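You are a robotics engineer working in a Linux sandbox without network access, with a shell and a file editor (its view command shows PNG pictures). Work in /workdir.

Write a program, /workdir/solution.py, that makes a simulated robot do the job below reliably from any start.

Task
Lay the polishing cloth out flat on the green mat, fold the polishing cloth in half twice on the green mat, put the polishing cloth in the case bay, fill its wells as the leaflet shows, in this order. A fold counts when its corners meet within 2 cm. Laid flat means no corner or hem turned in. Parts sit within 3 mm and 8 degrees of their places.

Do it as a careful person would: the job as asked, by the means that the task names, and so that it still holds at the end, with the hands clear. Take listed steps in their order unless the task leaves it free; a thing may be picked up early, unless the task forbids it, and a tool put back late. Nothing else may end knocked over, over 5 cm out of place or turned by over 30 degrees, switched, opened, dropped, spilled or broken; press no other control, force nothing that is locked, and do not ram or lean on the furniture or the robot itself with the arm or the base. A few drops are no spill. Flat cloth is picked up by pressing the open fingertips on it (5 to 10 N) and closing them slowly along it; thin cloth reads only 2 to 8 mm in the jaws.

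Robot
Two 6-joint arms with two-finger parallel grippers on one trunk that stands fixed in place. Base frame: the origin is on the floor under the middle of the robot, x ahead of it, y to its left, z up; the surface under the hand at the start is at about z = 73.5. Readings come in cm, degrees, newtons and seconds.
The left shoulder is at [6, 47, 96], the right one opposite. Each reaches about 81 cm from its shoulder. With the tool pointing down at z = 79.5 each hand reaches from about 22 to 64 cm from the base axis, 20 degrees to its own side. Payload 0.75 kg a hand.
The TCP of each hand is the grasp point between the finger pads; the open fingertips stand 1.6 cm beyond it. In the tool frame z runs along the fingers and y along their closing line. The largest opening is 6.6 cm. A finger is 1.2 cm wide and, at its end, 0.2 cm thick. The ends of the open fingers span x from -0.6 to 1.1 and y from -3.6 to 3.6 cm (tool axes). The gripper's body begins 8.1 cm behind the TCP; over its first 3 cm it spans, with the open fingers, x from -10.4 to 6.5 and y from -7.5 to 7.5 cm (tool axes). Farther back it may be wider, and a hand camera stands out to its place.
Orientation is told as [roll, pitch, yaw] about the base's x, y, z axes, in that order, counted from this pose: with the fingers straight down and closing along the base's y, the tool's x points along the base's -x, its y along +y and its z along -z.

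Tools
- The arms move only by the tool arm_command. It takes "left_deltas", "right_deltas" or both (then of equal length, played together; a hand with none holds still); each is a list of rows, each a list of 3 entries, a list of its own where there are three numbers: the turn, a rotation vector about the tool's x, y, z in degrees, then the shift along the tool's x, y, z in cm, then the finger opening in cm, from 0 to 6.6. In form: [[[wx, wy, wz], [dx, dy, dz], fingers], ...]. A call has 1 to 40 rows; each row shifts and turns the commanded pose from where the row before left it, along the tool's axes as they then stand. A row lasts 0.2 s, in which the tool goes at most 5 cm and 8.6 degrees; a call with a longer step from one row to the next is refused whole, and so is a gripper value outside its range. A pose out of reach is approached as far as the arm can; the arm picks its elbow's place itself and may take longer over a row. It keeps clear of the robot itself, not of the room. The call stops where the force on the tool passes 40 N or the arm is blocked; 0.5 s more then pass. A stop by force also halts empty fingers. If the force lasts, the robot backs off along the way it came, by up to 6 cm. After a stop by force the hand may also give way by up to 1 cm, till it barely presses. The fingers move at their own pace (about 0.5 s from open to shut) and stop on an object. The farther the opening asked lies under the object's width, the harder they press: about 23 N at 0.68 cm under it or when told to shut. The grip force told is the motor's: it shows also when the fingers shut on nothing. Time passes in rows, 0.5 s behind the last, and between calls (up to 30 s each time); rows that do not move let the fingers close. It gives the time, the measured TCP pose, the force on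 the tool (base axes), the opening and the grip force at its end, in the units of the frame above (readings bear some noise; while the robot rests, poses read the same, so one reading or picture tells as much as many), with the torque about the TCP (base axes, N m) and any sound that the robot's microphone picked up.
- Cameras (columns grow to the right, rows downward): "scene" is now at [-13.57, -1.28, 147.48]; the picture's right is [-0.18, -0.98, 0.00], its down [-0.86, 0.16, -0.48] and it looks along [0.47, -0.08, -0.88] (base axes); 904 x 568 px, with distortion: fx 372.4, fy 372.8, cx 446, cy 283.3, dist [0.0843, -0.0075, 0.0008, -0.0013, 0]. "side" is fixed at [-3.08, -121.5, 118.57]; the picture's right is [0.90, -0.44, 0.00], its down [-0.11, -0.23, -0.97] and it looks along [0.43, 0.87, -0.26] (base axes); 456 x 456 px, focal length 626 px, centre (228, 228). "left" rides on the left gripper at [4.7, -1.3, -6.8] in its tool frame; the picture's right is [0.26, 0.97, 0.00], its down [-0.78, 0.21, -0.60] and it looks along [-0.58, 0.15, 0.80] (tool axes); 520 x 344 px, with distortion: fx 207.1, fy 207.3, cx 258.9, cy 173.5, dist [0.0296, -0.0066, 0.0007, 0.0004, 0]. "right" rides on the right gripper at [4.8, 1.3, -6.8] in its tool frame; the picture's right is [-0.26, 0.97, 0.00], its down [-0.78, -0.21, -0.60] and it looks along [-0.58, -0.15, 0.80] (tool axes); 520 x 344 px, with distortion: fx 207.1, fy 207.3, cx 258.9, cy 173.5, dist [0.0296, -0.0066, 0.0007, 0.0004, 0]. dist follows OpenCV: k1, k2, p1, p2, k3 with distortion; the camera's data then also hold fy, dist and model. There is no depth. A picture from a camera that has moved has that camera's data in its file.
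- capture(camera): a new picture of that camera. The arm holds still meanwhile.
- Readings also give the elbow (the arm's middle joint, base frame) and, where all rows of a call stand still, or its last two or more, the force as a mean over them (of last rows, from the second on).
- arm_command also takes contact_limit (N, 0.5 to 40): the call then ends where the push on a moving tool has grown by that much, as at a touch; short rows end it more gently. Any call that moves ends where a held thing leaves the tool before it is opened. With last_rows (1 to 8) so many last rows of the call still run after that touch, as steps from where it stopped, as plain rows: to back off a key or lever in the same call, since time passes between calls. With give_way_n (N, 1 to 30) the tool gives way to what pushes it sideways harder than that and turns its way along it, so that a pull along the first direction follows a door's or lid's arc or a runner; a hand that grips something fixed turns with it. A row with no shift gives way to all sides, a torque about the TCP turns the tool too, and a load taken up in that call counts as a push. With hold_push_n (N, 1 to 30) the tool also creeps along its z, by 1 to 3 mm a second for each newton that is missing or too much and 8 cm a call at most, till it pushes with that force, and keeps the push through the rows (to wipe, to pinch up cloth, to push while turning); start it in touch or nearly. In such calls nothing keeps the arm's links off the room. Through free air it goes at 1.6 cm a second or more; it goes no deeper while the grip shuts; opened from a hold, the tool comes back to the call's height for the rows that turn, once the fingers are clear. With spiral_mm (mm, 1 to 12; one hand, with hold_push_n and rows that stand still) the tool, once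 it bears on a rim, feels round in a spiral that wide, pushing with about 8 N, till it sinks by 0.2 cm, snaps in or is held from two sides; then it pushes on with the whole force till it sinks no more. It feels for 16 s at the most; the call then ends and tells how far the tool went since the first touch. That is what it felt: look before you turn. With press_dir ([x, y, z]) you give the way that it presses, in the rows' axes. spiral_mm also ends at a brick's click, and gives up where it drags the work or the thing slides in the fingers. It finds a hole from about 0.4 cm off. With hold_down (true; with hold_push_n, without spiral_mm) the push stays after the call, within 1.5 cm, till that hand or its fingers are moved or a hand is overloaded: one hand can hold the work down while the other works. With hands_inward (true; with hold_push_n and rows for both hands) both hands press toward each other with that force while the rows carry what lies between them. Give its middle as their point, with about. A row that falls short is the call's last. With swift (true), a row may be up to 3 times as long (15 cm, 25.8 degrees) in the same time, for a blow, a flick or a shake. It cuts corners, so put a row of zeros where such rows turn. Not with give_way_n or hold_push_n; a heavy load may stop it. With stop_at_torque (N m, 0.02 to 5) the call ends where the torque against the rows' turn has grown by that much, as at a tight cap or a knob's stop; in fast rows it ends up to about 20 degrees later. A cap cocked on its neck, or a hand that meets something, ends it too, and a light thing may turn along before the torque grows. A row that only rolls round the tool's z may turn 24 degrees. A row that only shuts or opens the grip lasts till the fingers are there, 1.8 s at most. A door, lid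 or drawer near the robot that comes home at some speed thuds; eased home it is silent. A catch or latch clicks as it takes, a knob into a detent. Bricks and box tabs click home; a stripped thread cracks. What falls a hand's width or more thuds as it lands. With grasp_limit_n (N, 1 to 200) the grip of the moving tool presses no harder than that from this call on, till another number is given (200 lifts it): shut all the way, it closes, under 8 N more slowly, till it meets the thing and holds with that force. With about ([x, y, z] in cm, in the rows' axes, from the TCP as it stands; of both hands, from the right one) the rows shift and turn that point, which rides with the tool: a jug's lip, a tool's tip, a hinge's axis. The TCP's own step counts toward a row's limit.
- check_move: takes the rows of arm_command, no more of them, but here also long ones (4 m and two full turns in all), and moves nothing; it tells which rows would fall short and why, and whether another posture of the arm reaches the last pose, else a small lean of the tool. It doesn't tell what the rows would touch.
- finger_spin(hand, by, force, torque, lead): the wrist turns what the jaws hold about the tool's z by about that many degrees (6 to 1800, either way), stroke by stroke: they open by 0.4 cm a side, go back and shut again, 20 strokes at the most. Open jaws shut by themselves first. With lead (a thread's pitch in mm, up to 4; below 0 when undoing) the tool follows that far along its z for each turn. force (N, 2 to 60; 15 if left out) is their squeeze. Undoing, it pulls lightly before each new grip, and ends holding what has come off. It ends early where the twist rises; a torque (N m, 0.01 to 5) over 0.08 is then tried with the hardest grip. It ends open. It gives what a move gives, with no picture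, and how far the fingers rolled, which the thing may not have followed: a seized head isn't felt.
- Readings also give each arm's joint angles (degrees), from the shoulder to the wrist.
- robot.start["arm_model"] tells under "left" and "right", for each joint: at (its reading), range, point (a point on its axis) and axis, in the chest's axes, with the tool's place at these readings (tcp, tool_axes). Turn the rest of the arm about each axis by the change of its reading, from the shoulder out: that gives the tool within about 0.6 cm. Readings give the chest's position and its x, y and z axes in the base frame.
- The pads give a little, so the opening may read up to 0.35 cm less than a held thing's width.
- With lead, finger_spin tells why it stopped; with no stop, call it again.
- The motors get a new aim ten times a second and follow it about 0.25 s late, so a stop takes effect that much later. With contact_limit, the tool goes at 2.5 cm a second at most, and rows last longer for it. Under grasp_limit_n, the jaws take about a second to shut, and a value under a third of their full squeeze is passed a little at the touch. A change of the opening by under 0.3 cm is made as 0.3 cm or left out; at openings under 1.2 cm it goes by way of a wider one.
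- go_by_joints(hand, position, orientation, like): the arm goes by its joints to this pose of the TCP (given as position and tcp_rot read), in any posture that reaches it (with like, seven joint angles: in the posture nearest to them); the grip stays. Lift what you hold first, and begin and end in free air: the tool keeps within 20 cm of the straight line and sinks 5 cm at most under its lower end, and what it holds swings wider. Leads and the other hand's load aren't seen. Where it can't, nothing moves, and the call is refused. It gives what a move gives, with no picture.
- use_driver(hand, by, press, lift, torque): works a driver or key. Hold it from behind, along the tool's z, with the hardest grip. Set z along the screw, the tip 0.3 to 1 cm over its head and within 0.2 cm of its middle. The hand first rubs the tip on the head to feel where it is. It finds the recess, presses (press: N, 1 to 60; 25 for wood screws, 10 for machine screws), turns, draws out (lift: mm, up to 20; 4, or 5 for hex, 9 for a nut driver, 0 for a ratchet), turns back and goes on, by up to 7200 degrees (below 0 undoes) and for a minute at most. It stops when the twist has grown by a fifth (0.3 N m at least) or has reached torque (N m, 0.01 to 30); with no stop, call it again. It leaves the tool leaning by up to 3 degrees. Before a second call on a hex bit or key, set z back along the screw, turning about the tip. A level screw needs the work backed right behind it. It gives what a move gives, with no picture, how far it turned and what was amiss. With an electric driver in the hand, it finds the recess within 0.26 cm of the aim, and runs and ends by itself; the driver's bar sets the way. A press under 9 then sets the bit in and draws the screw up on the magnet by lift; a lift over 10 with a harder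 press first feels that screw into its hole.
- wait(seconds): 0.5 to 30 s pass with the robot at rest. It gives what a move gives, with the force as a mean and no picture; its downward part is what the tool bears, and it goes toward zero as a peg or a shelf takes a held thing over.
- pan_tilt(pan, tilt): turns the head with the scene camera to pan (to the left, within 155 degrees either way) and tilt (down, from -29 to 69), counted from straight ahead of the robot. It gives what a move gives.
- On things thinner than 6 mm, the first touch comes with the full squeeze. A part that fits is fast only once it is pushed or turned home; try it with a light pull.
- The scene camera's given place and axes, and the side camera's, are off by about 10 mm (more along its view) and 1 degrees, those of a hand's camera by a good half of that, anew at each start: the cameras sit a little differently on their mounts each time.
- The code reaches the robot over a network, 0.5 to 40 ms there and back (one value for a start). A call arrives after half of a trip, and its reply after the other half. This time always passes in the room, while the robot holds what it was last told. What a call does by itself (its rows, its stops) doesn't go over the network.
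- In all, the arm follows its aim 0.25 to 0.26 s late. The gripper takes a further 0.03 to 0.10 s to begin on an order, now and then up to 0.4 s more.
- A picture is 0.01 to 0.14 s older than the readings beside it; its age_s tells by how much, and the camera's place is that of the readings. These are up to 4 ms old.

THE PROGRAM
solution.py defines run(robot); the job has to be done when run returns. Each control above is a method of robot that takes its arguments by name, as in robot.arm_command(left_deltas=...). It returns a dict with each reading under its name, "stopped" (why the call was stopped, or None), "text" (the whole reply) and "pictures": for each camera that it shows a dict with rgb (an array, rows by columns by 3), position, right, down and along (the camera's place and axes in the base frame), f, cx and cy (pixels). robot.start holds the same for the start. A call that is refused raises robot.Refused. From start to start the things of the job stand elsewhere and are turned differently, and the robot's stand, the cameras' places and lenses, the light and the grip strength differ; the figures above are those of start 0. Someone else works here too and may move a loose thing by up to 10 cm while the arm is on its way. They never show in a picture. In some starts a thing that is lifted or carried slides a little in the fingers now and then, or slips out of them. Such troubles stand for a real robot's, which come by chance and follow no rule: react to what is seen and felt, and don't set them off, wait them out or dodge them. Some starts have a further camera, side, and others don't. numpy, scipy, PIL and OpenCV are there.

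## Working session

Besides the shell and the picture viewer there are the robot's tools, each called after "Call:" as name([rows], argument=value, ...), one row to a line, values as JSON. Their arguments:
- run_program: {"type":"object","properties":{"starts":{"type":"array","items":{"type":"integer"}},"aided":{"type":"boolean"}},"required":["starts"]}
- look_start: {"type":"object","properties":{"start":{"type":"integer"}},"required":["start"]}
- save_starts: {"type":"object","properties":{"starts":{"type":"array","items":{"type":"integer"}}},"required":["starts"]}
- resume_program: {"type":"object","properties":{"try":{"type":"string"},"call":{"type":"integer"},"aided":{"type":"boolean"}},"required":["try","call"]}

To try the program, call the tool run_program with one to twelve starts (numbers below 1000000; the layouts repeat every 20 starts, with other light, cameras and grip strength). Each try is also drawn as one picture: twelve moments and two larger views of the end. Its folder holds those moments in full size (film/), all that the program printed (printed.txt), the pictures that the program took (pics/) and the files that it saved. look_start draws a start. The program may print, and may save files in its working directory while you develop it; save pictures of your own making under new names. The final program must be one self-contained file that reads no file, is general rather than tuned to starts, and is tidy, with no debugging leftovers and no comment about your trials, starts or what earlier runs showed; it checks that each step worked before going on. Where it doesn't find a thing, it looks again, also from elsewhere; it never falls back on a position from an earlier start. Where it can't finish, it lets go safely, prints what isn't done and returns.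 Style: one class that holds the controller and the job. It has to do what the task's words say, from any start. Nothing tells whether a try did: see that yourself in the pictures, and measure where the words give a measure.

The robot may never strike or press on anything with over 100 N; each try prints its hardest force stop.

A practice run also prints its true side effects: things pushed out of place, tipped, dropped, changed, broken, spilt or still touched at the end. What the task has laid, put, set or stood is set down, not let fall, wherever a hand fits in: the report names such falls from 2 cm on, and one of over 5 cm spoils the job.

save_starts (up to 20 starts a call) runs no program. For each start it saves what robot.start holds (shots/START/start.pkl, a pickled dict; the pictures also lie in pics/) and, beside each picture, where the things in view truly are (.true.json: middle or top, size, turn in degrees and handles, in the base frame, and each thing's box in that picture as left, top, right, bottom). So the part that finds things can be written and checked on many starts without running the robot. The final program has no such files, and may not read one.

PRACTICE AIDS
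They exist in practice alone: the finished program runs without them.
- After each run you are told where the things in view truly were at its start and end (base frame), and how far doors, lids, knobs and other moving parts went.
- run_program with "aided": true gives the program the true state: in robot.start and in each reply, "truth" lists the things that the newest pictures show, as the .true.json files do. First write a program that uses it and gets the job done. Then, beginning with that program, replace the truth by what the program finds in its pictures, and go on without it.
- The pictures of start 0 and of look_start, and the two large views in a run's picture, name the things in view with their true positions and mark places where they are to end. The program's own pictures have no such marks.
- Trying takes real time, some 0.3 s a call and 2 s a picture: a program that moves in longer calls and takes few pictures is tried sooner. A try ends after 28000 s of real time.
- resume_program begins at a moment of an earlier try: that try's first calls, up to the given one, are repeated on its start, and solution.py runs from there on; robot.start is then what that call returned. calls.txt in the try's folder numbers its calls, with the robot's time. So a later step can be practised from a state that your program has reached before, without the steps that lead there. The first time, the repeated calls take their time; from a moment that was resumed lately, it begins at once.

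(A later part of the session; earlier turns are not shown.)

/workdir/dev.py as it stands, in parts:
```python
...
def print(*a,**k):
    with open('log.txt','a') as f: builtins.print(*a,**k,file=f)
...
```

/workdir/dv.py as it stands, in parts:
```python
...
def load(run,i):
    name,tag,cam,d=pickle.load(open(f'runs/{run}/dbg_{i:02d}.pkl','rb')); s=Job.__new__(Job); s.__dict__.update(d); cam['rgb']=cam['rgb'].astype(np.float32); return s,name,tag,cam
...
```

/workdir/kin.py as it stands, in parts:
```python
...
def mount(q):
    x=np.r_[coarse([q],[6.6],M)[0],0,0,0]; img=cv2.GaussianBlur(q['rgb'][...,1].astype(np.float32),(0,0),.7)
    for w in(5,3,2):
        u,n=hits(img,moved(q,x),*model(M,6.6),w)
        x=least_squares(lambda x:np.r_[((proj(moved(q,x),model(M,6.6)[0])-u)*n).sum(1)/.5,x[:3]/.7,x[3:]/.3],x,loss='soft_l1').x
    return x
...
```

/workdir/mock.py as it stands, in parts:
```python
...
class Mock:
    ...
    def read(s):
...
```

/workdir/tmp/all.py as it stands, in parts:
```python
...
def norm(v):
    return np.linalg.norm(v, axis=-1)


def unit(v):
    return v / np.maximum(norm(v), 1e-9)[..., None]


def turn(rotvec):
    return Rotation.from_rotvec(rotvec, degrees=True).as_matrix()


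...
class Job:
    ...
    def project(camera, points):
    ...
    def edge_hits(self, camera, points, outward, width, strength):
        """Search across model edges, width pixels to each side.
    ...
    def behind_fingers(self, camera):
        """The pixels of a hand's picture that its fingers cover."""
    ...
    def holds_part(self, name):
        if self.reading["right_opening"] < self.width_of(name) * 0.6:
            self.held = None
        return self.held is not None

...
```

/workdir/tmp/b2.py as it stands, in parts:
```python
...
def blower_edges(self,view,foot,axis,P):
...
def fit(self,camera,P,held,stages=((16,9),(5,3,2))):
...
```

```bash
cd /workdir; cat tmp/b2.py; echo ------; cat tmp/bd.py; echo -----; cat tmp/b3.py | head -60; cat dev.py | head -150
```

```text
exec(open('tmp/bd.py').read())
def pieces(b): return {"stem":((0,1.13),(0.07,1.2),(b[0],1.2)),"bulb":tuple(zip((b[0],3.2,3.7,4.3,4.9,5.5,6.1,b[7]),(1.2,b[1],b[2],b[3],b[4],b[5],b[6],b[8]))),"nozzle":((b[7],b[9]),(8.7,b[9]),(8.8,b[9]-0.08))}
def blower_edges(self,view,foot,axis,P):
    def red(inside,outside):
        inside,outside=(np.add(*self.chroma(c)) for c in (inside,outside))
        return 1.0*((inside>0.35)&(outside<inside*0.45))
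    def metal(inside,outside): return 1.0*(np.add(*self.chroma(inside))<0.2)
    across=unit(np.cross(axis,vec(0,1,0))); ring=np.array([turn(axis*a)@across for a in range(0,360,8)])
    hulls={}
    for name,profile in P.items():
        pts=np.concatenate([foot+axis*z+ring*r for z,r in profile])
        hulls[name]=pts[cv2.convexHull(self.project(view,pts).astype(np.float32),returnPoints=False)[:,0]]
    edges=[]
    for name,hull in hulls.items():
        px=self.project(view,hull); length=np.r_[0,np.cumsum(norm(np.roll(px,-1,0)-px))]
        pts=np.stack([np.interp(np.arange(0,length[-1],3),length[:-1],hull[:,i],period=length[-1]) for i in range(3)],-1)
        along=unit(np.roll(pts,-1,0)-np.roll(pts,1,0)); out=unit(np.cross(along,pts-view['at']))
        others=[self.project(view,h).astype(np.float32) for o,h in hulls.items() if o!=name]
        free=[all(cv2.pointPolygonTest(h,tuple(p),True)<-2 for h in others) for p in self.project(view,pts)]
        edges.append((pts[free],along[free],out[free],metal if name=='nozzle' else red))
    return [e for e in edges if len(e[0])]
def fit(self,camera,P,held,stages=((16,9),(5,3,2))):
    view=dict(camera,at=self.mount['right'][0],axes=self.mount['right'][1])
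    foot,axis=held
    for widths in stages:
        view['pivot']=foot+axis*4.4
        E=blower_edges(self,view,foot,axis,P)
        ch,seen=self.fit_camera(view,E if widths[0]<9 else E[:2],widths,vec(0.4,0.15,0.4,6,10,0))
        back=turn(-ch[3:]); foot,axis=view['pivot']+back@(foot-view['pivot']-ch[:3]),back@axis
    return foot,axis,seen,view
B=np.array([2.7,1.52,1.72,1.8,1.7,1.45,1.0,6.75,0.42,0.3])
def show(items,B):
    ims=[]
    for k,j,cam,foot,axis,seen,view in items:
        Z=1.55; im=np.clip(255*(cam['rgb']/255)**0.6,0,255).astype(np.uint8)[...,::-1].copy(); im=cv2.resize(im,None,fx=Z,fy=Z,interpolation=cv2.INTER_CUBIC)
        for e in blower_edges(j,view,foot,axis,pieces(B)):
            for q in j.project(view,e[0]): cv2.circle(im,tuple(((q+.5)*Z).astype(int).tolist()),0,(0,255,0),-1)
        im=im[::-1,::-1][30:,300:517].copy(); cv2.putText(im,'%s %d/%d'%(k,seen.sum(),len(seen)),(3,14),0,.5,(0,255,255)); ims.append(im)
    ims+=[ims[0]*0]*(-len(ims)%7); cv2.imwrite('tmp/m.png',np.vstack([np.hstack(ims[i:i+7]) for i in range(0,len(ims),7)]))
def best(j,cam,B):
    R=[]
    for pitch in (0,-20,20,-40,40):
        a=turn(vec(0,pitch,0))@vec(0,0,-1); R.append(fit(j,cam,pieces(B),(vec(0,0,-0.9)-a*4.4,a)))
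    return max(R,key=lambda r:r[2].sum())
if __name__=='__main__':
    t=time.time(); items=[(k,j,cam)+best(j,cam,B) for k,j,cam in D[::4][:14]]; print(time.time()-t)
    for it in items: print(it[0],it[3]+it[4]*4.4,it[4],it[5].sum())
    show(items,B)
------
import sys; sys.path.insert(0,'/workdir')
from dev import *
from builtins import print
D=[]
for f in sorted(glob.glob('/workdir/runs/10[26]*/dbg_*.pkl')):
    n,tag,cam,st=pickle.load(open(f,'rb'))
    if n!='dust blower': continue
    j=Job.__new__(Job); j.__dict__.update(st); cam['rgb']=cam['rgb'].astype(np.float32)
    D.append((f.split('start')[1].replace('/dbg','')[:-4]+tag[0],j,cam))
-----
__name__='x'; exec(open('tmp/b2.py').read())
from scipy.sparse import lil_matrix
sel=[d for d in D if d[0].endswith('h')]
sel=[d for d in sel if d[0][:3] not in('584','594','592') or d[0] in('584_00h','584_08h','584_12h','594_02h','594_06h','592_00h')]
ZS=np.array([3.2,3.7,4.2,4.7,5.2,5.7,6.2])
def pieces(b): return {"stem":((0,1.2-b[12]),(0.1,1.2),(b[0],1.2)),"bulb":((b[0],b[11]),*zip(ZS,b[1:8]),(b[8],b[9])),"nozzle":((b[8],b[10]),(8.68,b[10]),(8.8,b[10]*0.65))}
B=np.array([2.7,1.52,1.72,1.8,1.75,1.58,1.3,0.93,6.75,0.42,0.3,1.22,0.07]); B0=B.copy()
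def pose(x): a=turn(vec(x[3],x[4],0))@vec(0,0,-1); return x[:3]-a*4.4,a
X=[]
for k,j,cam in sel:
    p=40 if k in('584_08h','584_12h') else 0; f,a,_,v=fit(j,cam,pieces(B),pose(vec(0,0,-.9,0,p)))
    X.append(np.r_[f+a*4.4,np.degrees(a[1]),np.degrees(np.arctan2(-a[0],-a[2]))])
X=np.array(X)
for it,width in enumerate((6,4,3,2)):
    rays=[]
    for (k,j,cam),x in zip(sel,X):
        v=dict(cam,at=j.mount['right'][0],axes=j.mount['right'][1]); R=[]; fing=cv2.dilate(j.behind_fingers(cam),np.ones((5,5),np.uint8))
        for p,al,out,st in blower_edges(j,v,*pose(x),pieces(B)):
            h,_,r=j.edge_hits(v,p,out,width,st); h=h[r>0]; hi=np.clip(h.astype(int),0,[519,343]); h=h[fing[hi[:,1],hi[:,0]]==0]
            fl=cv2.undistortPoints(h.reshape(-1,1,2),v['lens'],v['dist'])[:,0]; R.append(unit(np.c_[fl,np.ones(len(fl))]@v['axes'].T))
        rays.append((v['at'],R))
    def res1(o,R,x,b):
        f,a=pose(x); out=[]
        for d,prof in zip(R,pieces(b).values()):
            zs,rs=np.array(prof).T; z=np.concatenate([np.linspace(zs[i],zs[i+1],6) for i in range(len(zs)-1)]); r=np.interp(z,zs,rs)
            t=(z[None]-(o-f)@a)/(d@a)[:,None]; P=o+d[:,None]*t[...,None]-f-a*z[:,None]; g=norm(P)-r; i=g.argmin(1); n=np.arange(len(d))
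            rad=unit(P[n,i]); tang=np.cross(a,rad); nn=unit(np.cross(tang,d)); out.append(g[n,i]*np.abs((nn*rad).sum(1))/t[n,i]*207)
        return np.r_[np.concatenate(out),x[1]/0.15]
    def res(y): b=y[:len(B)]; return np.concatenate([res1(o,R,x,b) for (o,R),x in zip(rays,y[len(B):].reshape(-1,5))]+[(b-B0)/0.3])
    y=np.r_[B,X.ravel()]; n=[len(res1(o,R,x,B)) for (o,R),x in zip(rays,X)]; S=lil_matrix((sum(n)+len(B),len(y))); S[:,:len(B)]=1
    for i in range(len(n)): S[sum(n[:i]):sum(n[:i+1]),len(B)+5*i:len(B)+5*i+5]=1
    r=least_squares(res,y,loss='cauchy',f_scale=0.6,jac_sparsity=S,x_scale=np.r_[np.ones(len(B))*.1,np.tile([.1,.1,.1,2,2],len(X))],max_nfev=40)
    B,X=r.x[:len(B)],r.x[len(B):].reshape(-1,5); print(width,B,np.median(abs(r.fun)))
for (k,j,cam),x in zip(sel,X): print(k,x,'old foot',j.held[0],'new',pose(x)[0])
show([(k,j,cam,*pose(x),np.ones(1),dict(cam,at=j.mount['right'][0],axes=j.mount['right'][1])) for (k,j,cam),x in list(zip(sel,X))[:14]],B)
import glob,sys,time,pickle
_src=''.join(open(f).read() for f in sorted(glob.glob('/workdir/src/[0-9]*.py')))
exec(compile(_src,'/workdir/tmp/all.py','exec'))
try: open('/workdir/tmp/all.py','w').write(_src)
except OSError: pass
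np.set_printoptions(precision=2,suppress=True,linewidth=200)
def rpy(R): return Rotation.from_matrix(R@TOOL_DOWN).as_euler('xyz',degrees=True)
import builtins
def print(*a,**k):
    with open('log.txt','a') as f: builtins.print(*a,**k,file=f)
class Spy:
    """Robot wrapper that keeps the truth and prints stops."""
    def __init__(s,robot):
        s.r=robot; s.start=robot.start; s.Refused=robot.Refused; s.truth=robot.start.get('truth'); s.n=0; s.clock=0
    def __getattr__(s,name):
        def call(**kw):
            r=getattr(s.r,name)(**kw); s.n+=1; s.clock=r.get('clock',s.clock)
            if name=='capture' and 'truth' in r: s.truth=r['truth']
            if r.get('stopped'): print(f'  [{s.n}] STOP',r['stopped'][:160])
            if name=='arm_command':
                for l in r['text'].split('\n'):
                    if not l.startswith(('left_','right_','clock','chest','head','left joints allow','right joints allow','truth','stops so far')) and not r.get('stopped') and l.strip(): print(f'  [{s.n}] TEXT',l[:250])
            return r
        return call
class Dev(Job):
    def __init__(s,robot):
        super().__init__(Spy(robot)); s.k=0
    def thing(s,name):
        for t in s.robot.truth or []:
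            if t['name']==name: return t
    def show(s,h,tag=''):
        r=s.reading; p,R=s.pose(h); a,B=s.aim(h)
        print(f"[{s.robot.n}] {tag} t={r['clock']} {h} aim {a} {rpy(B).round()} off {p-a} F {r[h+'_ft_force']} op {r[h+'_opening']} gf {r[h+'_grip_force']}")
    def offset(s):
        t=s.thing('green mat'); return s.mat-np.array(t['top']) if t else np.zeros(3)
    def corners(s):
        t=s.thing('polishing cloth'); return t and np.array(t['own_corners'])+s.offset()
    def topview(s,cam,x0=-26,x1=24,y0=-44,y1=46,res=0.125,z=73.8):
        X=np.stack(np.meshgrid(np.arange(x1,x0,-res)+s.mat[0],np.arange(y1,y0,-res)+s.mat[1],[z],indexing='ij'),-1)[:,:,0]
        im=np.clip(s.sample(cam['rgb'],s.project(cam,X)),0,255).astype(np.uint8)[...,::-1].copy()
        return im,lambda p:(int((s.mat[1]+y1-p[1])/res),int((s.mat[0]+x1-p[0])/res))
    def snap(s,tag,cam=None,marks=()):
        cam=cam or s.look('scene'); im,px=s.topview(cam); c=s.corners(); t=s.thing('polishing cloth')
        if c is not None:
            for i,p in enumerate(c): cv2.circle(im,px(p),2,(255,0,0),-1); cv2.putText(im,str(i),px(p),0,.5,(255,255,255))
            print(f'[{s.robot.n}] SNAP {s.k} {tag} t={s.robot.clock}',(c-s.mat).round(1).tolist(),'top',t['top_z'],'open',t['lies_open'])
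        for p,d in marks: cv2.circle(im,px(p),5,(0,255,255) if d<1.2 else (0,0,255),1)
        cv2.putText(im,f'{s.k} {tag}',(3,16),0,.6,(0,255,255),2); cv2.imwrite(f'top_{s.k:02d}.png',im)
        pickle.dump((tag,dict(cam,rgb=np.clip(cam['rgb'],0,255).astype(np.uint8)),s.mat,s.mat_axes,c,t),open(f'snap_{s.k:02d}.pkl','wb')); s.k+=1
        pickle.dump(({k:v for k,v in s.__dict__.items() if k!='robot' and not callable(v)},s.robot.n,s.robot.truth),open(f'state_{s.k-1:02d}.pkl','wb'))
        return cam
    @classmethod
    def restore(cls,robot,folder,k):
        s=cls.__new__(cls); d,n,t=pickle.load(open(f'/workdir/runs/{folder}/state_{k:02d}.pkl','rb')); s.__dict__.update(dict(dict(places={},seated=[],case=None,case_axes=np.eye(3),held=None,lean=0,lowest_at=None,true_corner=False),**d)); s.robot=Spy(robot); s.robot.n=n; s.robot.truth=t
        for h in HANDS:
            if norm(s.pose(h)[0]-s.aim(h)[0])>3: s.command[h]=s.read_tcp(h)
        return s
    def setup(s):
        s.park(); assert s.calibrate_head()
        for h in HANDS: assert s.calibrate_arm(h); print(h,s.mount[h][0]-s.told_mount[h][0],[e for _,e in s.arm_errors[h]])
        print('mat',s.mat,rotvec(s.mat_axes),'offset',s.offset(),'head',s.head_error,s.gains)
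    def side(s,tag):
        try: cv2.imwrite(f'side_{tag}.png',np.asarray(s.robot.capture(camera='side')['pictures']['side']['rgb'])[...,::-1])
        except Exception as e: pass
    def trace(s,tag,hands):
        r=s.reading
        print(f"[{s.robot.n}] {tag} t={r['clock']}",*[f"| {h[0]} at {(s.pose(h)[0]-s.mat).round(1)} lag {(s.aim(h)[0]-s.pose(h)[0]).round(1)} yaw {yaw_of(s.pose(h)[1]):.0f} lean {np.degrees(np.arccos(-s.pose(h)[1][2,2])):.0f} F {r[h+'_ft_force']} op {r[h+'_opening']} gf {r[h+'_grip_force']}" for h in hands])
        if tag in ('hang',): s.side(f'{s.robot.n:03d}')
    def see_cloth(s):
        s.park(); cam=s.look('scene'); look=s.look; park=s.park
        s.look=lambda n:cam; s.park=lambda:None
        try: r=super().see_cloth()
        finally: del s.look, s.park
        s.snap('see',cam,[(k['tip'],s.corner_doubt(k)) for k in r['corners']] if r else ())
        if r: print('    area %.0f sides %.1f %.1f over %.1f'%(r['area'],*r['sides'],s.overhang(r)),*[f"| {(k['tip']-s.mat)[:2].round(1)} y{k['yaw']:.0f} a{k['angle']:.0f} b{k['blunt']:.1f} r{k['runs'][0]:.0f},{k['runs'][1]:.0f} d{s.corner_doubt(k):.1f}" for k in r['corners'][:4]])
        return r
    def shot(s,h,tag,centre=None,half=55,zoom=3):
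        """Upright close-up from a hand's camera, saved as cu_NN.png."""
        cam=s.look(h); c=s.project(cam,s.pose(h)[0] if centre is None else centre)
        im=cv2.getRectSubPix(np.clip(255*(cam['rgb']/255)**0.7,0,255).astype(np.uint8),(2*half,2*half),tuple(np.clip(c,0,519).astype(float)))[::-1,::-1,::-1]
        im=cv2.resize(im,(250,250),interpolation=cv2.INTER_CUBIC); cv2.putText(im,tag,(3,14),0,.45,(0,255,255))
        cv2.imwrite(f'cu_{len(glob.glob("cu_*.png")):02d}.png',im)
    def look_away(s):
        s.park(); s.robot.pan_tilt(pan=150,tilt=-20)
def variant():
    import os
    n=len(glob.glob('/workdir/tmp/var_*')); open(f'/workdir/tmp/var_{n}','w').close(); return n
def near(cs,p): return min(cs,key=lambda k:norm((k['tip']-p)[:2]))
def view(s,name,tag,centre,half=14):
    """Crop of half cm round a point from any camera, saved as a close-up."""
    cam=s.camera_of(s.robot.capture(camera=name)['pictures'][name]) if name=='side' else s.look(name)
    c=s.project(cam,centre); n=int(cam['lens'][0,0]*half/((centre-cam['at'])@cam['axes'][:,2]))
    im=cv2.getRectSubPix(np.clip(255*(cam['rgb']/255)**0.8,0,255).astype(np.uint8),(2*n,2*n),tuple(c.astype(float)))[...,::-1]
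    if name in HANDS: im=im[::-1,::-1]
    im=cv2.resize(im,(250,250),interpolation=cv2.INTER_CUBIC); cv2.putText(im,tag,(3,14),0,.45,(0,255,255))
    cv2.imwrite(f'cu_{len(glob.glob("cu_*.png")):02d}.png',im)
def spread(s):
    c=s.corners(); print('SPREAD 3d %.2f 2d %.2f'%(norm(c[:,None]-c[None]).max(),norm((c[:,None]-c[None])[...,:2]).max()))
def truth(s):
    s.robot.capture(camera='scene'); return s.corners()
def save_pic(s,cam,tag):
    pickle.dump((dict(cam,rgb=np.clip(cam['rgb'],0,255).astype(np.uint8)),s.mat,s.mat_axes,s.corners(),s.reading[cam['name']+'_opening'] if cam['name'] in HANDS else 0),open(f'pic_{tag}.pkl','wb'))
def _debug(s,name,tag):
    cam=s.last_camera; im=np.clip(255*(cam['rgb']/255)**0.8,0,255).astype(np.uint8)[...,::-1].copy(); im=cv2.resize(im,None,fx=2,fy=2,interpolation=cv2.INTER_CUBIC)
    dot=lambda P,c:[cv2.circle(im,tuple((q*2+.5).round().astype(int).tolist()),0,c,-1) for q in np.clip(s.project(cam,P),-9,999)]
    for e in s.case_edges(cam): dot(e[0],(0,255,255))
    p,R=s.pose_behind(cam); f,a=p+R@s.held[0],R@s.held[1]; ring=np.array([turn(a*t)@unit(np.cross(a,vec(1,0,0))) for t in range(0,360,10)])
    for z,r,_ in PARTS[name]['rings']: dot(f+a*z+ring*r,(255,0,255))
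    im=im[::-1,::-1][190:,330:730].copy(); cv2.putText(im,name+' '+tag,(3,14),0,.5,(0,255,255)); cv2.imwrite(f'cu_{len(glob.glob("cu_*.png")):02d}.png',im)
    pickle.dump((name,tag,dict(cam,rgb=np.clip(cam['rgb'],0,255).astype(np.uint8)),{k:v for k,v in s.__dict__.items() if k not in('robot','last_camera') and not callable(v)}),open(f'dbg_{len(glob.glob("dbg_*.pkl")):02d}.pkl','wb'))
Dev.debug=_debug
def parts_truth(s):
    s.robot.capture(camera='scene'); c=s.thing('optics care case')
    print('case',c and (c['centre'],c['yaw']),*[(t['name'][:7],(np.array(t['centre'])-(c['centre'] if c else 0))[:2].round(1).tolist(),t['foot_top_z'][0],t['tilt']) for t in s.robot.truth if t['name'] in ('lens spray','dust blower','swab tube','dusting brush','grease pot','colour filter')])
def jac(s,h):
    m=s.robot.start['arm_model'][h]; q=np.array(s.reading[h+'_joint angles'])-m['at']; R=np.eye(3); t=np.zeros(3); cols=[]; p=s.read_tcp(h)[0]-s.robot.start['chest position']
    for i in range(7):
        a=R@np.array(m['axis'][i],float); o=R@np.array(m['point'][i],float)+t
        if i!=2: cols.append(np.r_[np.cross(a,p-o)*np.pi/180,a])
        D=turn(a*q[i]); R=D@R; t=D@(t-o)+o
    return np.array(cols).T
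_play=Job.play
def play(s,rows,**o):
    r=_play(s,rows,**o)
    if getattr(s,'jlog',None) is not None:
        h='right'; p,R=s.read_tcp(h); c,C=s.command[h]; J=jac(s,h)
        s.jlog.append((s.robot.n,np.array(s.reading[h+'_joint angles'])[[0,1,3,4,5,6]],np.linalg.solve(J,np.r_[c-p,rotvec(C@R.T)]),J,p,R,s.reading[h+'_ft_force']))
    return r
Dev.play=play
import os
START=int(os.getcwd().split('start')[-1]) if 'start' in os.getcwd() else int(os.environ.get('START',0))
def report(s,tag,sight):
    c=s.corners(); c=c[np.argsort([heading(p-c.mean(0))%360 for p in c])]
    print('R',tag,'a%.0f'%sight['area'],'lnrf',norm(np.roll(c,-1,0)-c).round(1),'diag',norm(c[:2]-c[2:]).round(1),'z',(c[:,2]-MAT_Z).round(1),'top %.1f'%(s.thing('polishing cloth')['top_z']-MAT_Z),'over %.1f'%s.overhang(sight),'#%d'%(s.k-1))
def hems(s,tag=''):
    c=s.corners(); c=c[np.argsort([wrap(heading(p-c.mean(0))+45) for p in c])]
    print('HEMS',tag,'near right far left',norm(np.roll(c,-1,0)-c).round(1),'z',(c[:,2]-MAT_Z).round(1),'x',(c[:,0]-s.mat[0]).round(1))
def strip_report(s,sight):
    c=s.corners(); c=c[np.argsort(c[:,1])]; out=[]
    for pair in (c[2:],c[:2]):
        lo,hi=pair[np.argsort(pair[:,2])]; out.append((hi-lo).round(1))
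    print('R fold1 top-lower left',out[0],'right',out[1],'hem',(c.mean(0)-s.mat).round(1),'sides',np.round(sight['sides'],1),'#%d'%(s.k-1))
def square_report(s,across):
    c=s.corners(); d=(c-c.mean(0))@turn(UP*across)
    print('R square along',d[:,0].round(1),'out',d[:,1].round(1),'z',(c[:,2]-MAT_Z).round(1),'SPREAD %.2f'%norm(c[:,None]-c[None]).max(),'#%d'%(s.k-1))
```

View /workdir/tmp/m.png

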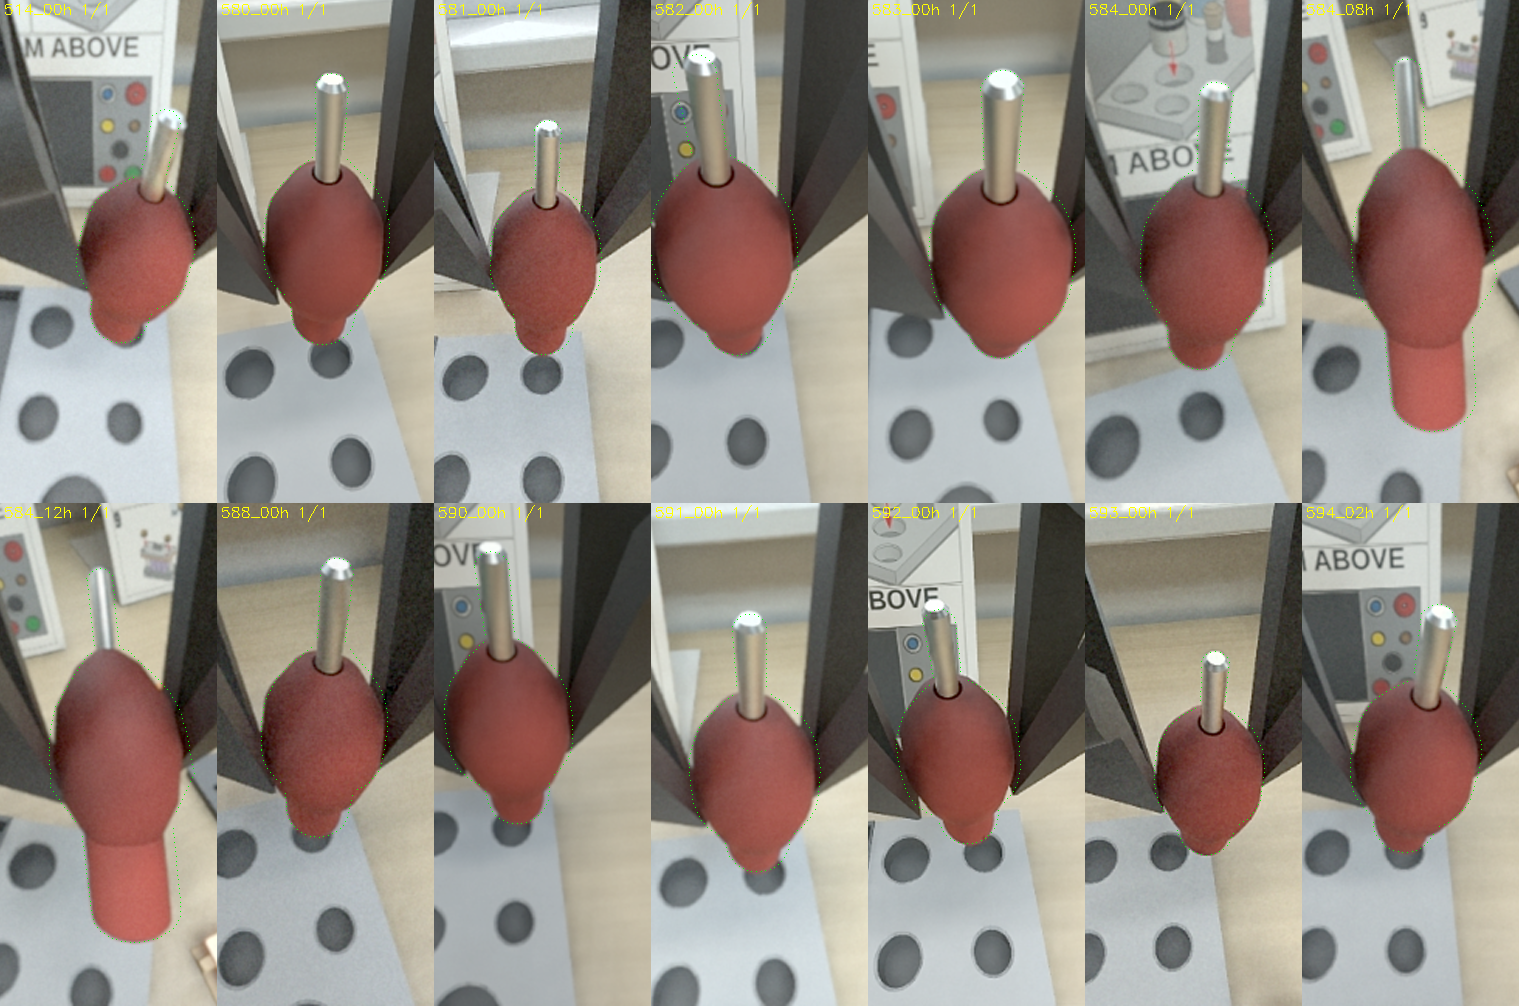

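```bash
cd /workdir; grep -h "lifted" runs/106_start*/log.txt | awk '{print $(NF-2), $NF}' | head -90 | tr '\n' ';'; echo; python3 - <<'E'
import json,glob
f=sorted(glob.glob('/workdir/shots/*/pics/*scene*.true.json')+glob.glob('/workdir/start0/pics/*scene*.true.json'))[0]
d=json.load(open(f))
for t in (d if isinstance(d,list) else d.get('things',d)):
    if 'blower' in str(t): print(t)
E
cat > tmp/b4.py <<'E'
__name__='x'; exec(open('tmp/b2.py').read())
from scipy.sparse import lil_matrix
sel=[d for d in D if d[0].endswith('h')]
sel=[d for d in sel if d[0][:3] not in('584','594','592') or d[0] in('584_00h','584_08h','584_12h','594_02h','594_06h','592_00h')]
ZS=np.array([3.2,3.7,4.2,4.7,5.2,5.7,6.2])
def pieces(b): return {"stem":((0,1.2-b[12]),(0.1,1.2),(b[0],1.2)),"bulb":((b[0],b[11]),*zip(ZS,b[1:8]),(b[8],b[9])),"nozzle":((b[8],b[10]),(8.68,b[10]),(8.8,b[10]*0.65))}
B=np.array([2.7,1.52,1.72,1.8,1.75,1.58,1.3,0.93,6.75,0.42,0.3,1.22,0.07,1,1,1]); B0=B.copy()
def pose(x): a=turn(vec(x[3],x[4],0))@vec(0,0,-1); return x[:3]-a*4.4,a
X=[]
for k,j,cam in sel:
    p=40 if k in('584_08h','584_12h') else 0; f,a,_,v=fit(j,cam,pieces(B),pose(vec(0,0,-.9,0,p)))
    X.append(np.r_[f+a*4.4,np.degrees(a[1]),np.degrees(np.arctan2(-a[0],-a[2]))])
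X=np.array(X)
def squeezed(f,a,s):
    y=unit(vec(0,1,0)-a*a[1]); return np.eye(3)+(s-1)*np.outer(y,y)
def edges(self,view,foot,axis,P,S):
    E=[]
    for i in range(3):
        M=squeezed(foot,axis,S[i]); Mi=np.linalg.inv(M)
        v=dict(view,at=foot+Mi@(view['at']-foot),axes=M.T@view['axes'])
        e=blower_edges(self,v,foot,axis,P)
        if len(e)>i: p,al,out,st=e[i]; E.append((foot+(p-foot)@M.T,al,out,st))
    return E
for it,width in enumerate((7,6,4,3,2)):
    rays=[]
    for (k,j,cam),x in zip(sel,X):
        v=dict(cam,at=j.mount['right'][0],axes=j.mount['right'][1]); R=[]; fing=cv2.dilate(j.behind_fingers(cam),np.ones((1,1),np.uint8))*0
        for p,al,out,st in edges(j,v,*pose(x),pieces(B),B[13:]):
            h,_,r=j.edge_hits(v,p,out,width,st); h=h[r>0]
            fl=cv2.undistortPoints(h.reshape(-1,1,2),v['lens'],v['dist'])[:,0]; R.append(unit(np.c_[fl,np.ones(len(fl))]@v['axes'].T))
        rays.append((v['at'],R))
    def res1(o0,R,x,b):
        f,a=pose(x); out=[]
        for d,prof,s in zip(R,pieces(b).values(),b[13:]):
            Mi=squeezed(f,a,1/s); o=f+Mi@(o0-f); d=unit(d@Mi.T)
            zs,rs=np.array(prof).T; z=np.concatenate([np.linspace(zs[i],zs[i+1],6) for i in range(len(zs)-1)]); r=np.interp(z,zs,rs)
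            t=(z[None]-(o-f)@a)/(d@a)[:,None]; P=o+d[:,None]*t[...,None]-f-a*z[:,None]; g=norm(P)-r; i=g.argmin(1); n=np.arange(len(d))
            rad=unit(P[n,i]); tang=np.cross(a,rad); nn=unit(np.cross(tang,d)); out.append(g[n,i]*np.abs((nn*rad).sum(1))/t[n,i]*207)
        return np.r_[np.concatenate(out),x[1]/0.15]
    def res(y): b=y[:len(B)]; return np.concatenate([res1(o,R,x,b) for (o,R),x in zip(rays,y[len(B):].reshape(-1,5))]+[(b-B0)/0.3])
    y=np.r_[B,X.ravel()]; n=[len(res1(o,R,x,B)) for (o,R),x in zip(rays,X)]; S=lil_matrix((sum(n)+len(B),len(y))); S[:,:len(B)]=1
    for i in range(len(n)): S[sum(n[:i]):sum(n[:i+1]),len(B)+5*i:len(B)+5*i+5]=1
    r=least_squares(res,y,loss='cauchy',f_scale=0.6,jac_sparsity=S,x_scale=np.r_[np.ones(len(B))*.1,np.tile([.1,.1,.1,2,2],len(X))],max_nfev=40)
    B,X=r.x[:len(B)],r.x[len(B):].reshape(-1,5); print(width,B,np.median(abs(r.fun)))
for (k,j,cam),x in zip(sel,X): print(k,x,'old foot',j.held[0],'new',pose(x)[0],j.reading['right_opening'])
be=blower_edges
def show2():
    ims=[]
    for (k,j,cam),x in list(zip(sel,X))[:14]:
        view=dict(cam,at=j.mount['right'][0],axes=j.mount['right'][1])
        Z=1.55; im=np.clip(255*(cam['rgb']/255)**0.6,0,255).astype(np.uint8)[...,::-1].copy(); im=cv2.resize(im,None,fx=Z,fy=Z,interpolation=cv2.INTER_CUBIC)
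        for e in edges(j,view,*pose(x),pieces(B),B[13:]):
            for q in j.project(view,e[0]): cv2.circle(im,tuple(((q+.5)*Z).astype(int).tolist()),0,(0,255,0),-1)
        im=im[::-1,::-1][30:,300:517].copy(); cv2.putText(im,k,(3,14),0,.5,(0,255,255)); ims.append(im)
    cv2.imwrite('tmp/m.png',np.vstack([np.hstack(ims[i:i+7]) for i in range(0,len(ims),7)]))
show2()
E
time python3 tmp/b4.py
```

```text
2.97 32.9;2.64 32.9;1.76 32.9;2.05 33.3;3.5 33.0;2.93 32.2;2.9 32.9;3.02 27.7;2.64 28.6;1.75 27.7;2.05 28.1;3.46 28.4;2.93 27.8;2.93 28.1;2.97 30.4;2.64 30.9;1.75 31.2;2.05 31.0;3.53 31.2;2.9 31.6;2.94 30.7;2.94 31.2;2.65 32.8;1.75 33.0;2.04 33.0;3.5 32.6;2.93 33.2;2.91 32.7;2.89 33.0;2.92 25.9;2.66 26.2;1.76 25.7;2.06 26.5;3.52 26.4;2.92 25.7;2.95 25.6;2.88 31.9;2.66 33.2;1.74 32.8;2.04 32.6;3.5 33.2;2.91 32.8;2.91 33.1;2.93 32.2;2.62 33.0;1.74 33.2;2.05 33.4;3.52 32.9;2.91 32.8;2.94 32.6;2.87 32.5;2.64 32.6;1.75 32.9;2.05 32.6;3.53 32.7;2.9 32.6;2.9 33.3;3.0 32.5;2.66 33.6;1.74 32.8;2.04 33.2;3.51 33.0;2.92 32.6;2.92 32.9;2.97 26.7;2.95 33.0;2.64 33.0;1.75 32.9;2.04 32.5;3.48 32.7;2.93 32.8;2.9 32.7;
{'name': 'dust blower', 'centre': [41.3, -27.2, 77.9], 'size': [3.8, 3.6, 8.8], 'yaw': -83.0, 'tilt': 0, 'foot_top_z': [73.5, 82.3], 'box': [502, 187, 517, 216]}
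7 [2.7  1.54 1.86 1.82 1.73 1.67 1.35 1.03 6.85 0.47 0.29 1.25 0.03 0.89 0.94 1.07] 0.713552091801147
6 [2.67 1.59 1.91 1.88 1.79 1.74 1.41 1.07 6.84 0.46 0.29 1.28 0.02 0.88 0.9  1.1 ] 0.6406552440755617
4 [2.65 1.65 1.95 1.96 1.83 1.79 1.47 1.11 6.86 0.46 0.29 1.32 0.02 0.88 0.87 1.1 ] 0.5482024973054608
3 [2.62 1.7  1.97 1.98 1.86 1.82 1.49 1.12 6.88 0.45 0.29 1.36 0.02 0.87 0.85 1.1 ] 0.5156499986090549
2 [2.59 1.72 1.98 2.   1.89 1.84 1.51 1.13 6.93 0.42 0.3  1.4  0.02 0.87 0.84 1.07] 0.45920836997852177
514_00h [-0.34 -0.21 -0.53 -7.11  3.45] old foot [0.42 0.12 2.88] new [-0.08  0.33  3.83] 2.88
580_00h [-0.68 -0.09 -1.02 -3.34  5.4 ] old foot [-0.09 -0.05  2.92] new [-0.26  0.16  3.36] 2.97
581_00h [ 0.02 -0.11 -0.66 -3.13  9.23] old foot [0.83 0.   3.04] new [0.72 0.13 3.68] 3.02
582_00h [-0.21 -0.01 -0.95 -0.28  3.51] old foot [0.12 0.   3.16] new [0.06 0.01 3.44] 2.97
583_00h [-0.41 -0.12 -0.86  2.52  1.73] old foot [-0.43 -0.12  3.83] new [-0.27 -0.31  3.53] 2.95
584_00h [-0.02 -0.1  -0.81 -3.67  8.99] old foot [ 0.73 -0.05  3.1 ] new [0.66 0.18 3.52] 2.89
584_08h [ 0.13 -0.03 -1.31 -5.59 39.19] old foot [2.67 0.2  2.38] new [2.9  0.37 2.08] 2.86
584_12h [-0.02 -0.05 -1.35 -6.48 48.18] old foot [2.93 0.16 2.41] new [3.26 0.39 1.56] 2.86
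588_00h [-0.56 -0.11 -1.05 -4.23  3.72] old foot [-0.09 -0.12  2.95] new [-0.28  0.21  3.33] 2.92
590_00h [-0.4  -0.02 -0.98 -0.    2.68] old foot [-0.15  0.    3.24] new [-0.2  -0.02  3.41] 2.88
591_00h [-0.38 -0.07 -0.9  -1.22  5.77] old foot [0.13 0.   3.04] new [0.06 0.03 3.48] 2.93
592_00h [-0.79 -0.03 -1.32  2.36  3.98] old foot [-0.68 -0.05  3.54] new [-0.49 -0.21  3.06] 2.9
593_00h [-0.3  -0.14 -0.54 -0.4   2.95] old foot [-0.02 -0.02  3.56] new [-0.07 -0.11  3.85] 3.0
594_02h [-0.16 -0.08 -0.94 -5.34  0.31] old foot [0.12 0.28 2.64] new [-0.13  0.33  3.44] 2.94
594_06h [-0.14 -0.08 -1.05 -7.65  8.83] old foot [0.55 0.45 3.49] new [0.53 0.5  3.26] 2.94
599_00h [-0.72 -0.14 -0.96 -2.05  2.93] old foot [-0.39 -0.08  2.98] new [-0.49  0.02  3.43] 2.95
real	0m51.228s
user	0m50.323s
sys	0m0.346s
```

View /workdir/tmp/m.png

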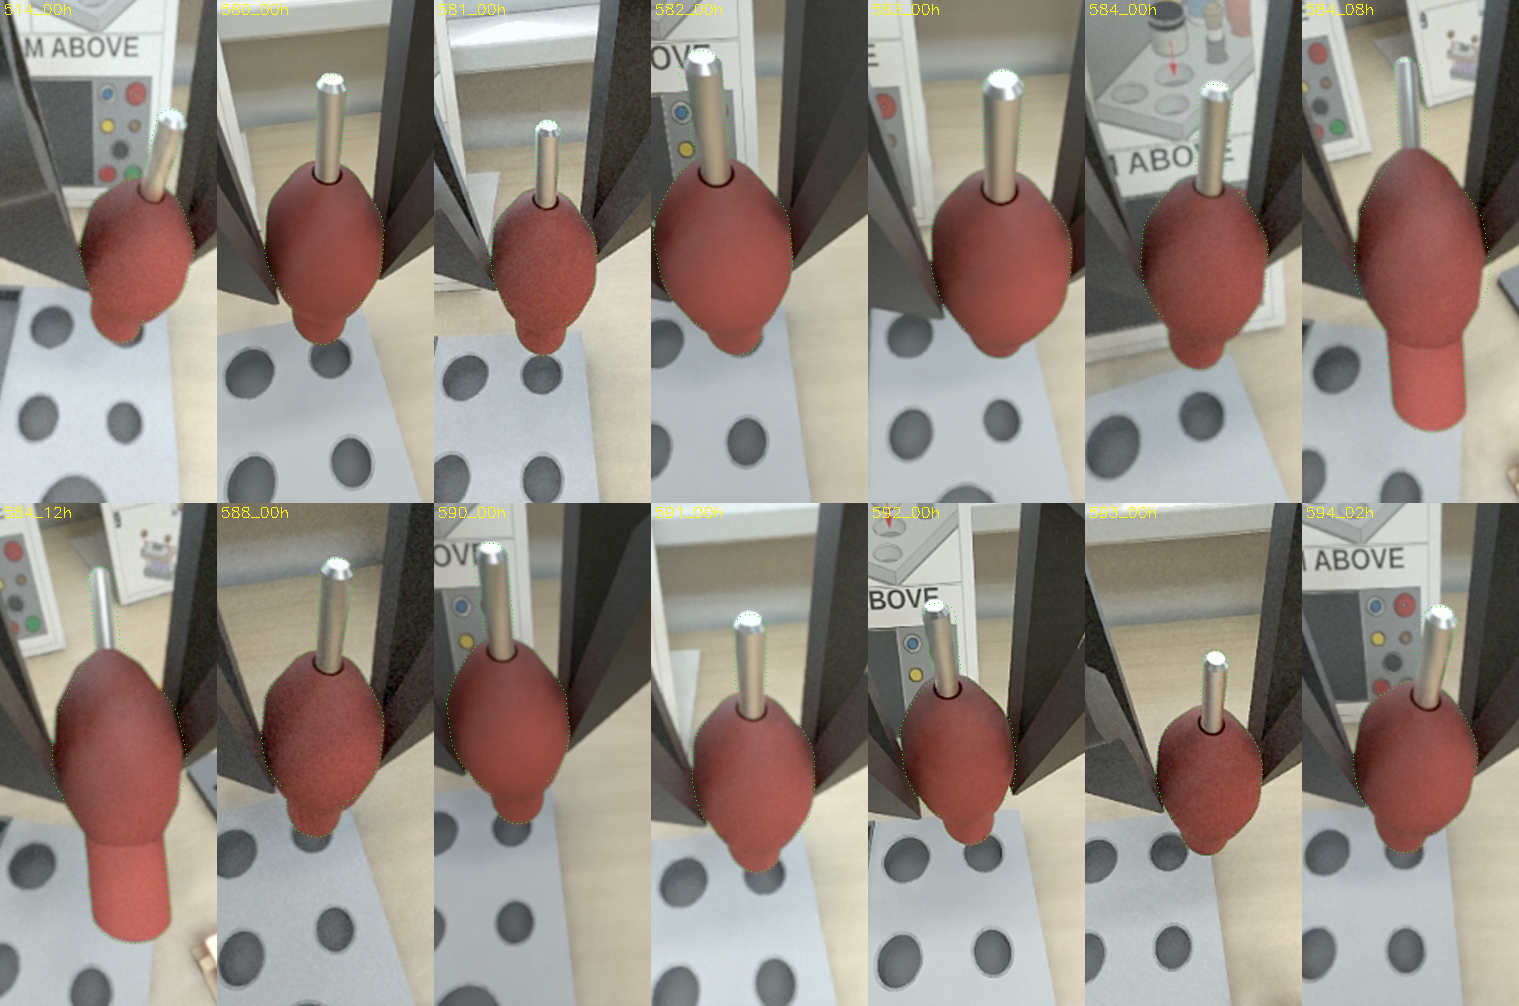

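```bash
cd /workdir; python3 - <<'E'
s=open('tmp/b4.py').read()
s=s.replace('"stem":((0,1.2-b[12]),(0.1,1.2),(b[0],1.2))','"stem":((0,b[12]-0.05),(0.05,b[12]),(b[0],b[12]))')
s=s.replace('B=np.array([2.7,1.52,1.72,1.8,1.75,1.58,1.3,0.93,6.75,0.42,0.3,1.22,0.07,1,1,1])','B=np.array([2.6,1.72,1.98,2.0,1.9,1.84,1.51,1.13,6.93,0.42,0.3,1.4,1.3,0.82,0.82,1])')
s=s.replace('(7,6,4,3,2)','(7,5,3,2,2,2)').replace("j.reading['right_opening'])","j.reading['right_opening'],j.lean)")
open('tmp/b5.py','w').write(s)
E
time python3 tmp/b5.py
```

```text
7 [2.48 1.74 2.11 2.07 1.98 1.95 1.54 1.29 6.98 0.52 0.31 1.42 1.31 0.85 0.9  1.11] 0.7410854265803294
5 [2.45 1.78 2.14 2.1  2.02 1.96 1.63 1.3  7.   0.54 0.31 1.46 1.31 0.83 0.89 1.14] 0.6897088561022623
3 [2.44 1.8  2.16 2.13 2.04 1.99 1.69 1.32 7.01 0.56 0.31 1.49 1.31 0.82 0.87 1.15] 0.5894684962339742
2 [2.42 1.86 2.18 2.17 2.07 2.02 1.73 1.34 7.03 0.57 0.31 1.54 1.32 0.82 0.85 1.14] 0.5180231418224316
2 [2.42 1.88 2.18 2.16 2.07 2.02 1.73 1.34 7.03 0.57 0.31 1.56 1.32 0.82 0.85 1.14] 0.512688318606416
2 [2.42 1.88 2.18 2.17 2.07 2.02 1.73 1.35 7.03 0.58 0.31 1.56 1.32 0.82 0.85 1.14] 0.5223682871452087
514_00h [-0.81 -0.44  0.18 -9.14  6.23] old foot [0.42 0.12 2.88] new [-0.34  0.25  4.5 ] 2.88 0
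580_00h [-1.2  -0.24 -0.31 -4.64  8.74] old foot [-0.09 -0.05  2.92] new [-0.53  0.11  4.03] 2.97 3
581_00h [-0.54 -0.28  0.23 -4.45 12.81] old foot [0.83 0.   3.04] new [0.44 0.06 4.5 ] 3.02 6
582_00h [-0.7  -0.06 -0.26 -0.46  6.82] old foot [0.12 0.   3.16] new [-0.18 -0.03  4.11] 2.97 0
583_00h [-0.83 -0.3  -0.21  1.56  4.2 ] old foot [-0.43 -0.12  3.83] new [-0.5  -0.42  4.17] 2.95 0
584_00h [-0.5  -0.27 -0.04 -4.98 12.33] old foot [ 0.73 -0.05  3.1 ] new [0.43 0.11 4.24] 2.89 6
584_08h [-0.5  -0.18 -0.69 -9.38 56.12] old foot [2.67 0.2  2.38] new [3.14 0.43 1.72] 2.86 6
584_12h [ -0.42  -0.12  -0.87 -10.49  62.5 ] old foot [2.93 0.16 2.41] new [3.45 0.54 1.11] 2.86 6
588_00h [-1.07 -0.25 -0.36 -5.3   6.36] old foot [-0.09 -0.12  2.95] new [-0.58  0.16  3.99] 2.92 0
590_00h [-0.86 -0.07 -0.36 -0.39  4.3 ] old foot [-0.15  0.    3.24] new [-0.53 -0.04  4.03] 2.88 0
591_00h [-0.78 -0.16 -0.23 -1.86  7.94] old foot [0.13 0.   3.04] new [-0.17 -0.02  4.13] 2.93 3
592_00h [-1.54 -0.13 -0.4   1.75  9.7 ] old foot [-0.68 -0.05  3.54] new [-0.79 -0.27  3.93] 2.9 3
593_00h [-0.77 -0.32  0.27 -1.29  5.15] old foot [-0.02 -0.02  3.56] new [-0.37 -0.22  4.65] 3.0 0
594_02h [-0.66 -0.24 -0.18 -6.82  3.02] old foot [0.12 0.28 2.64] new [-0.43  0.29  4.18] 2.94 0
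594_06h [-0.67 -0.25 -0.22 -9.58 12.53] old foot [0.55 0.45 3.49] new [0.29 0.47 4.02] 2.94 0
599_00h [-1.21 -0.28 -0.18 -3.    5.1 ] old foot [-0.39 -0.08  2.98] new [-0.82 -0.05  4.2 ] 2.95 0
real	0m55.710s
user	0m54.821s
sys	0m0.233s
```

```bash
cd /workdir; python3 - <<'E'
s=open('tmp/b5.py').read()
s=s.replace("return np.r_[np.concatenate(out),x[1]/0.15]","out=np.concatenate(out)/0.6; return np.r_[np.sign(out)*np.sqrt(np.log1p(out**2)),x[1]/0.03,(x[4]-lean)/0.7*(x[4]<20),(f[2]-3.5)/0.12*(x[4]<20)]")
s=s.replace("def res1(o0,R,x,b):","def res1(o0,R,x,b,lean=0):").replace("[res1(o,R,x,b) for (o,R),x in zip(rays,y[len(B):].reshape(-1,5))]","[res1(o,R,x,b,d[1].lean) for (o,R),x,d in zip(rays,y[len(B):].reshape(-1,5),sel)]")
s=s.replace("loss='cauchy',f_scale=0.6,","").replace("b[13:]):","(b[13],b[14],1)):").replace("1.3,0.82,0.82,1])","1.3,0.84,0.84,1])").replace(",'594_06h'","")
s=s.replace("X.append(np.r_[f+a*4.4,np.degrees(a[1]),np.degrees(np.arctan2(-a[0],-a[2]))])","X.append(X0[k])")
s=s.replace("X=[]\n","X=[]; X0={}\nfor l in open('tmp/b4.txt'):\n    X0[l.split()[0]]=np.array(l.split('[')[1].split(']')[0].split(),float)\n")
open('tmp/b6.py','w').write(s)
open('tmp/b4.txt','w').write('''514_00h [-0.34 -0.21 -0.53 -7.11  3.45]
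580_00h [-0.68 -0.09 -1.02 -3.34  5.4 ]
581_00h [ 0.02 -0.11 -0.66 -3.13  9.23]
582_00h [-0.21 -0.01 -0.95 -0.28  3.51]
583_00h [-0.41 -0.12 -0.86  2.52  1.73]
584_00h [-0.02 -0.1  -0.81 -3.67  8.99]
584_08h [ 0.13 -0.03 -1.31 -5.59 39.19]
584_12h [-0.02 -0.05 -1.35 -6.48 48.18]
588_00h [-0.56 -0.11 -1.05 -4.23  3.72]
590_00h [-0.4  -0.02 -0.98 -0.    2.68]
591_00h [-0.38 -0.07 -0.9  -1.22  5.77]
592_00h [-0.79 -0.03 -1.32  2.36  3.98]
593_00h [-0.3  -0.14 -0.54 -0.4   2.95]
594_02h [-0.16 -0.08 -0.94 -5.34  0.31]
599_00h [-0.72 -0.14 -0.96 -2.05  2.93]
''')
E
time python3 tmp/b6.py
```

```text
7 [2.55 1.78 1.86 1.94 1.84 1.79 1.48 1.13 6.98 0.36 0.28 1.37 1.25 0.83 0.84 1.  ] 0.6568179976265179
5 [2.58 1.78 1.8  1.94 1.84 1.78 1.49 1.13 7.   0.36 0.28 1.4  1.25 0.84 0.84 1.  ] 0.6650317312236592
3 [2.54 1.79 1.81 1.94 1.84 1.78 1.48 1.13 7.02 0.35 0.28 1.38 1.26 0.83 0.84 1.  ] 0.6400469185451849
2 [2.52 1.79 1.81 1.95 1.84 1.79 1.48 1.13 7.04 0.33 0.28 1.37 1.26 0.83 0.84 1.  ] 0.5975330136535913
2 [2.52 1.79 1.82 1.95 1.84 1.79 1.48 1.13 7.07 0.3  0.28 1.38 1.26 0.83 0.83 1.  ] 0.6082364376952009
2 [2.5  1.79 1.81 1.95 1.84 1.79 1.48 1.13 7.05 0.32 0.28 1.36 1.25 0.84 0.83 1.  ] 0.5905815588512182
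514_00h [-0.09 -0.09 -0.8  -5.64  0.48] old foot [0.42 0.12 2.88] new [-0.05  0.34  3.57] 2.88 0
580_00h [-0.45 -0.03 -1.23 -2.56  2.57] old foot [-0.09 -0.05  2.92] new [-0.25  0.17  3.16] 2.97 3
581_00h [ 0.27 -0.03 -0.95 -2.32  5.83] old foot [0.83 0.   3.04] new [0.72 0.15 3.43] 3.02 6
582_00h [-0.01  0.   -1.13 -0.06  0.62] old foot [0.12 0.   3.16] new [0.04 0.01 3.27] 2.97 0
583_00h [-0.24 -0.04 -1.05  3.2  -0.53] old foot [-0.43 -0.12  3.83] new [-0.28 -0.29  3.34] 2.95 0
584_00h [ 0.19 -0.02 -1.05 -2.65  5.92] old foot [ 0.73 -0.05  3.1 ] new [0.65 0.18 3.32] 2.89 6
584_08h [ 0.12  0.01 -1.28 -5.   38.85] old foot [2.67 0.2  2.38] new [2.88 0.36 2.13] 2.86 6
584_12h [ 0.   -0.03 -1.37 -6.04 47.31] old foot [2.93 0.16 2.41] new [3.23 0.38 1.59] 2.86 6
588_00h [-0.28 -0.03 -1.29 -3.18  0.11] old foot [-0.09 -0.12  2.95] new [-0.27  0.21  3.1 ] 2.92 0
590_00h [-0.15  0.01 -1.19  0.26 -0.47] old foot [-0.15  0.    3.24] new [-0.19 -0.01  3.21] 2.88 0
591_00h [-0.22 -0.02 -1.1  -0.73  3.54] old foot [0.13 0.   3.04] new [0.06 0.03 3.3 ] 2.93 3
592_00h [-0.68  0.01 -1.47  2.5   2.43] old foot [-0.68 -0.05  3.54] new [-0.49 -0.18  2.92] 2.9 3
593_00h [-0.04 -0.04 -0.89  0.46  0.11] old foot [-0.02 -0.02  3.56] new [-0.03 -0.08  3.51] 3.0 0
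594_02h [-0.   -0.02 -1.13 -4.75 -1.6 ] old foot [0.12 0.28 2.64] new [-0.12  0.34  3.25] 2.94 0
599_00h [-0.5  -0.06 -1.23 -1.31  0.26] old foot [-0.39 -0.08  2.98] new [-0.48  0.04  3.17] 2.95 0
real	0m29.606s
user	0m29.386s
sys	0m0.174s
```

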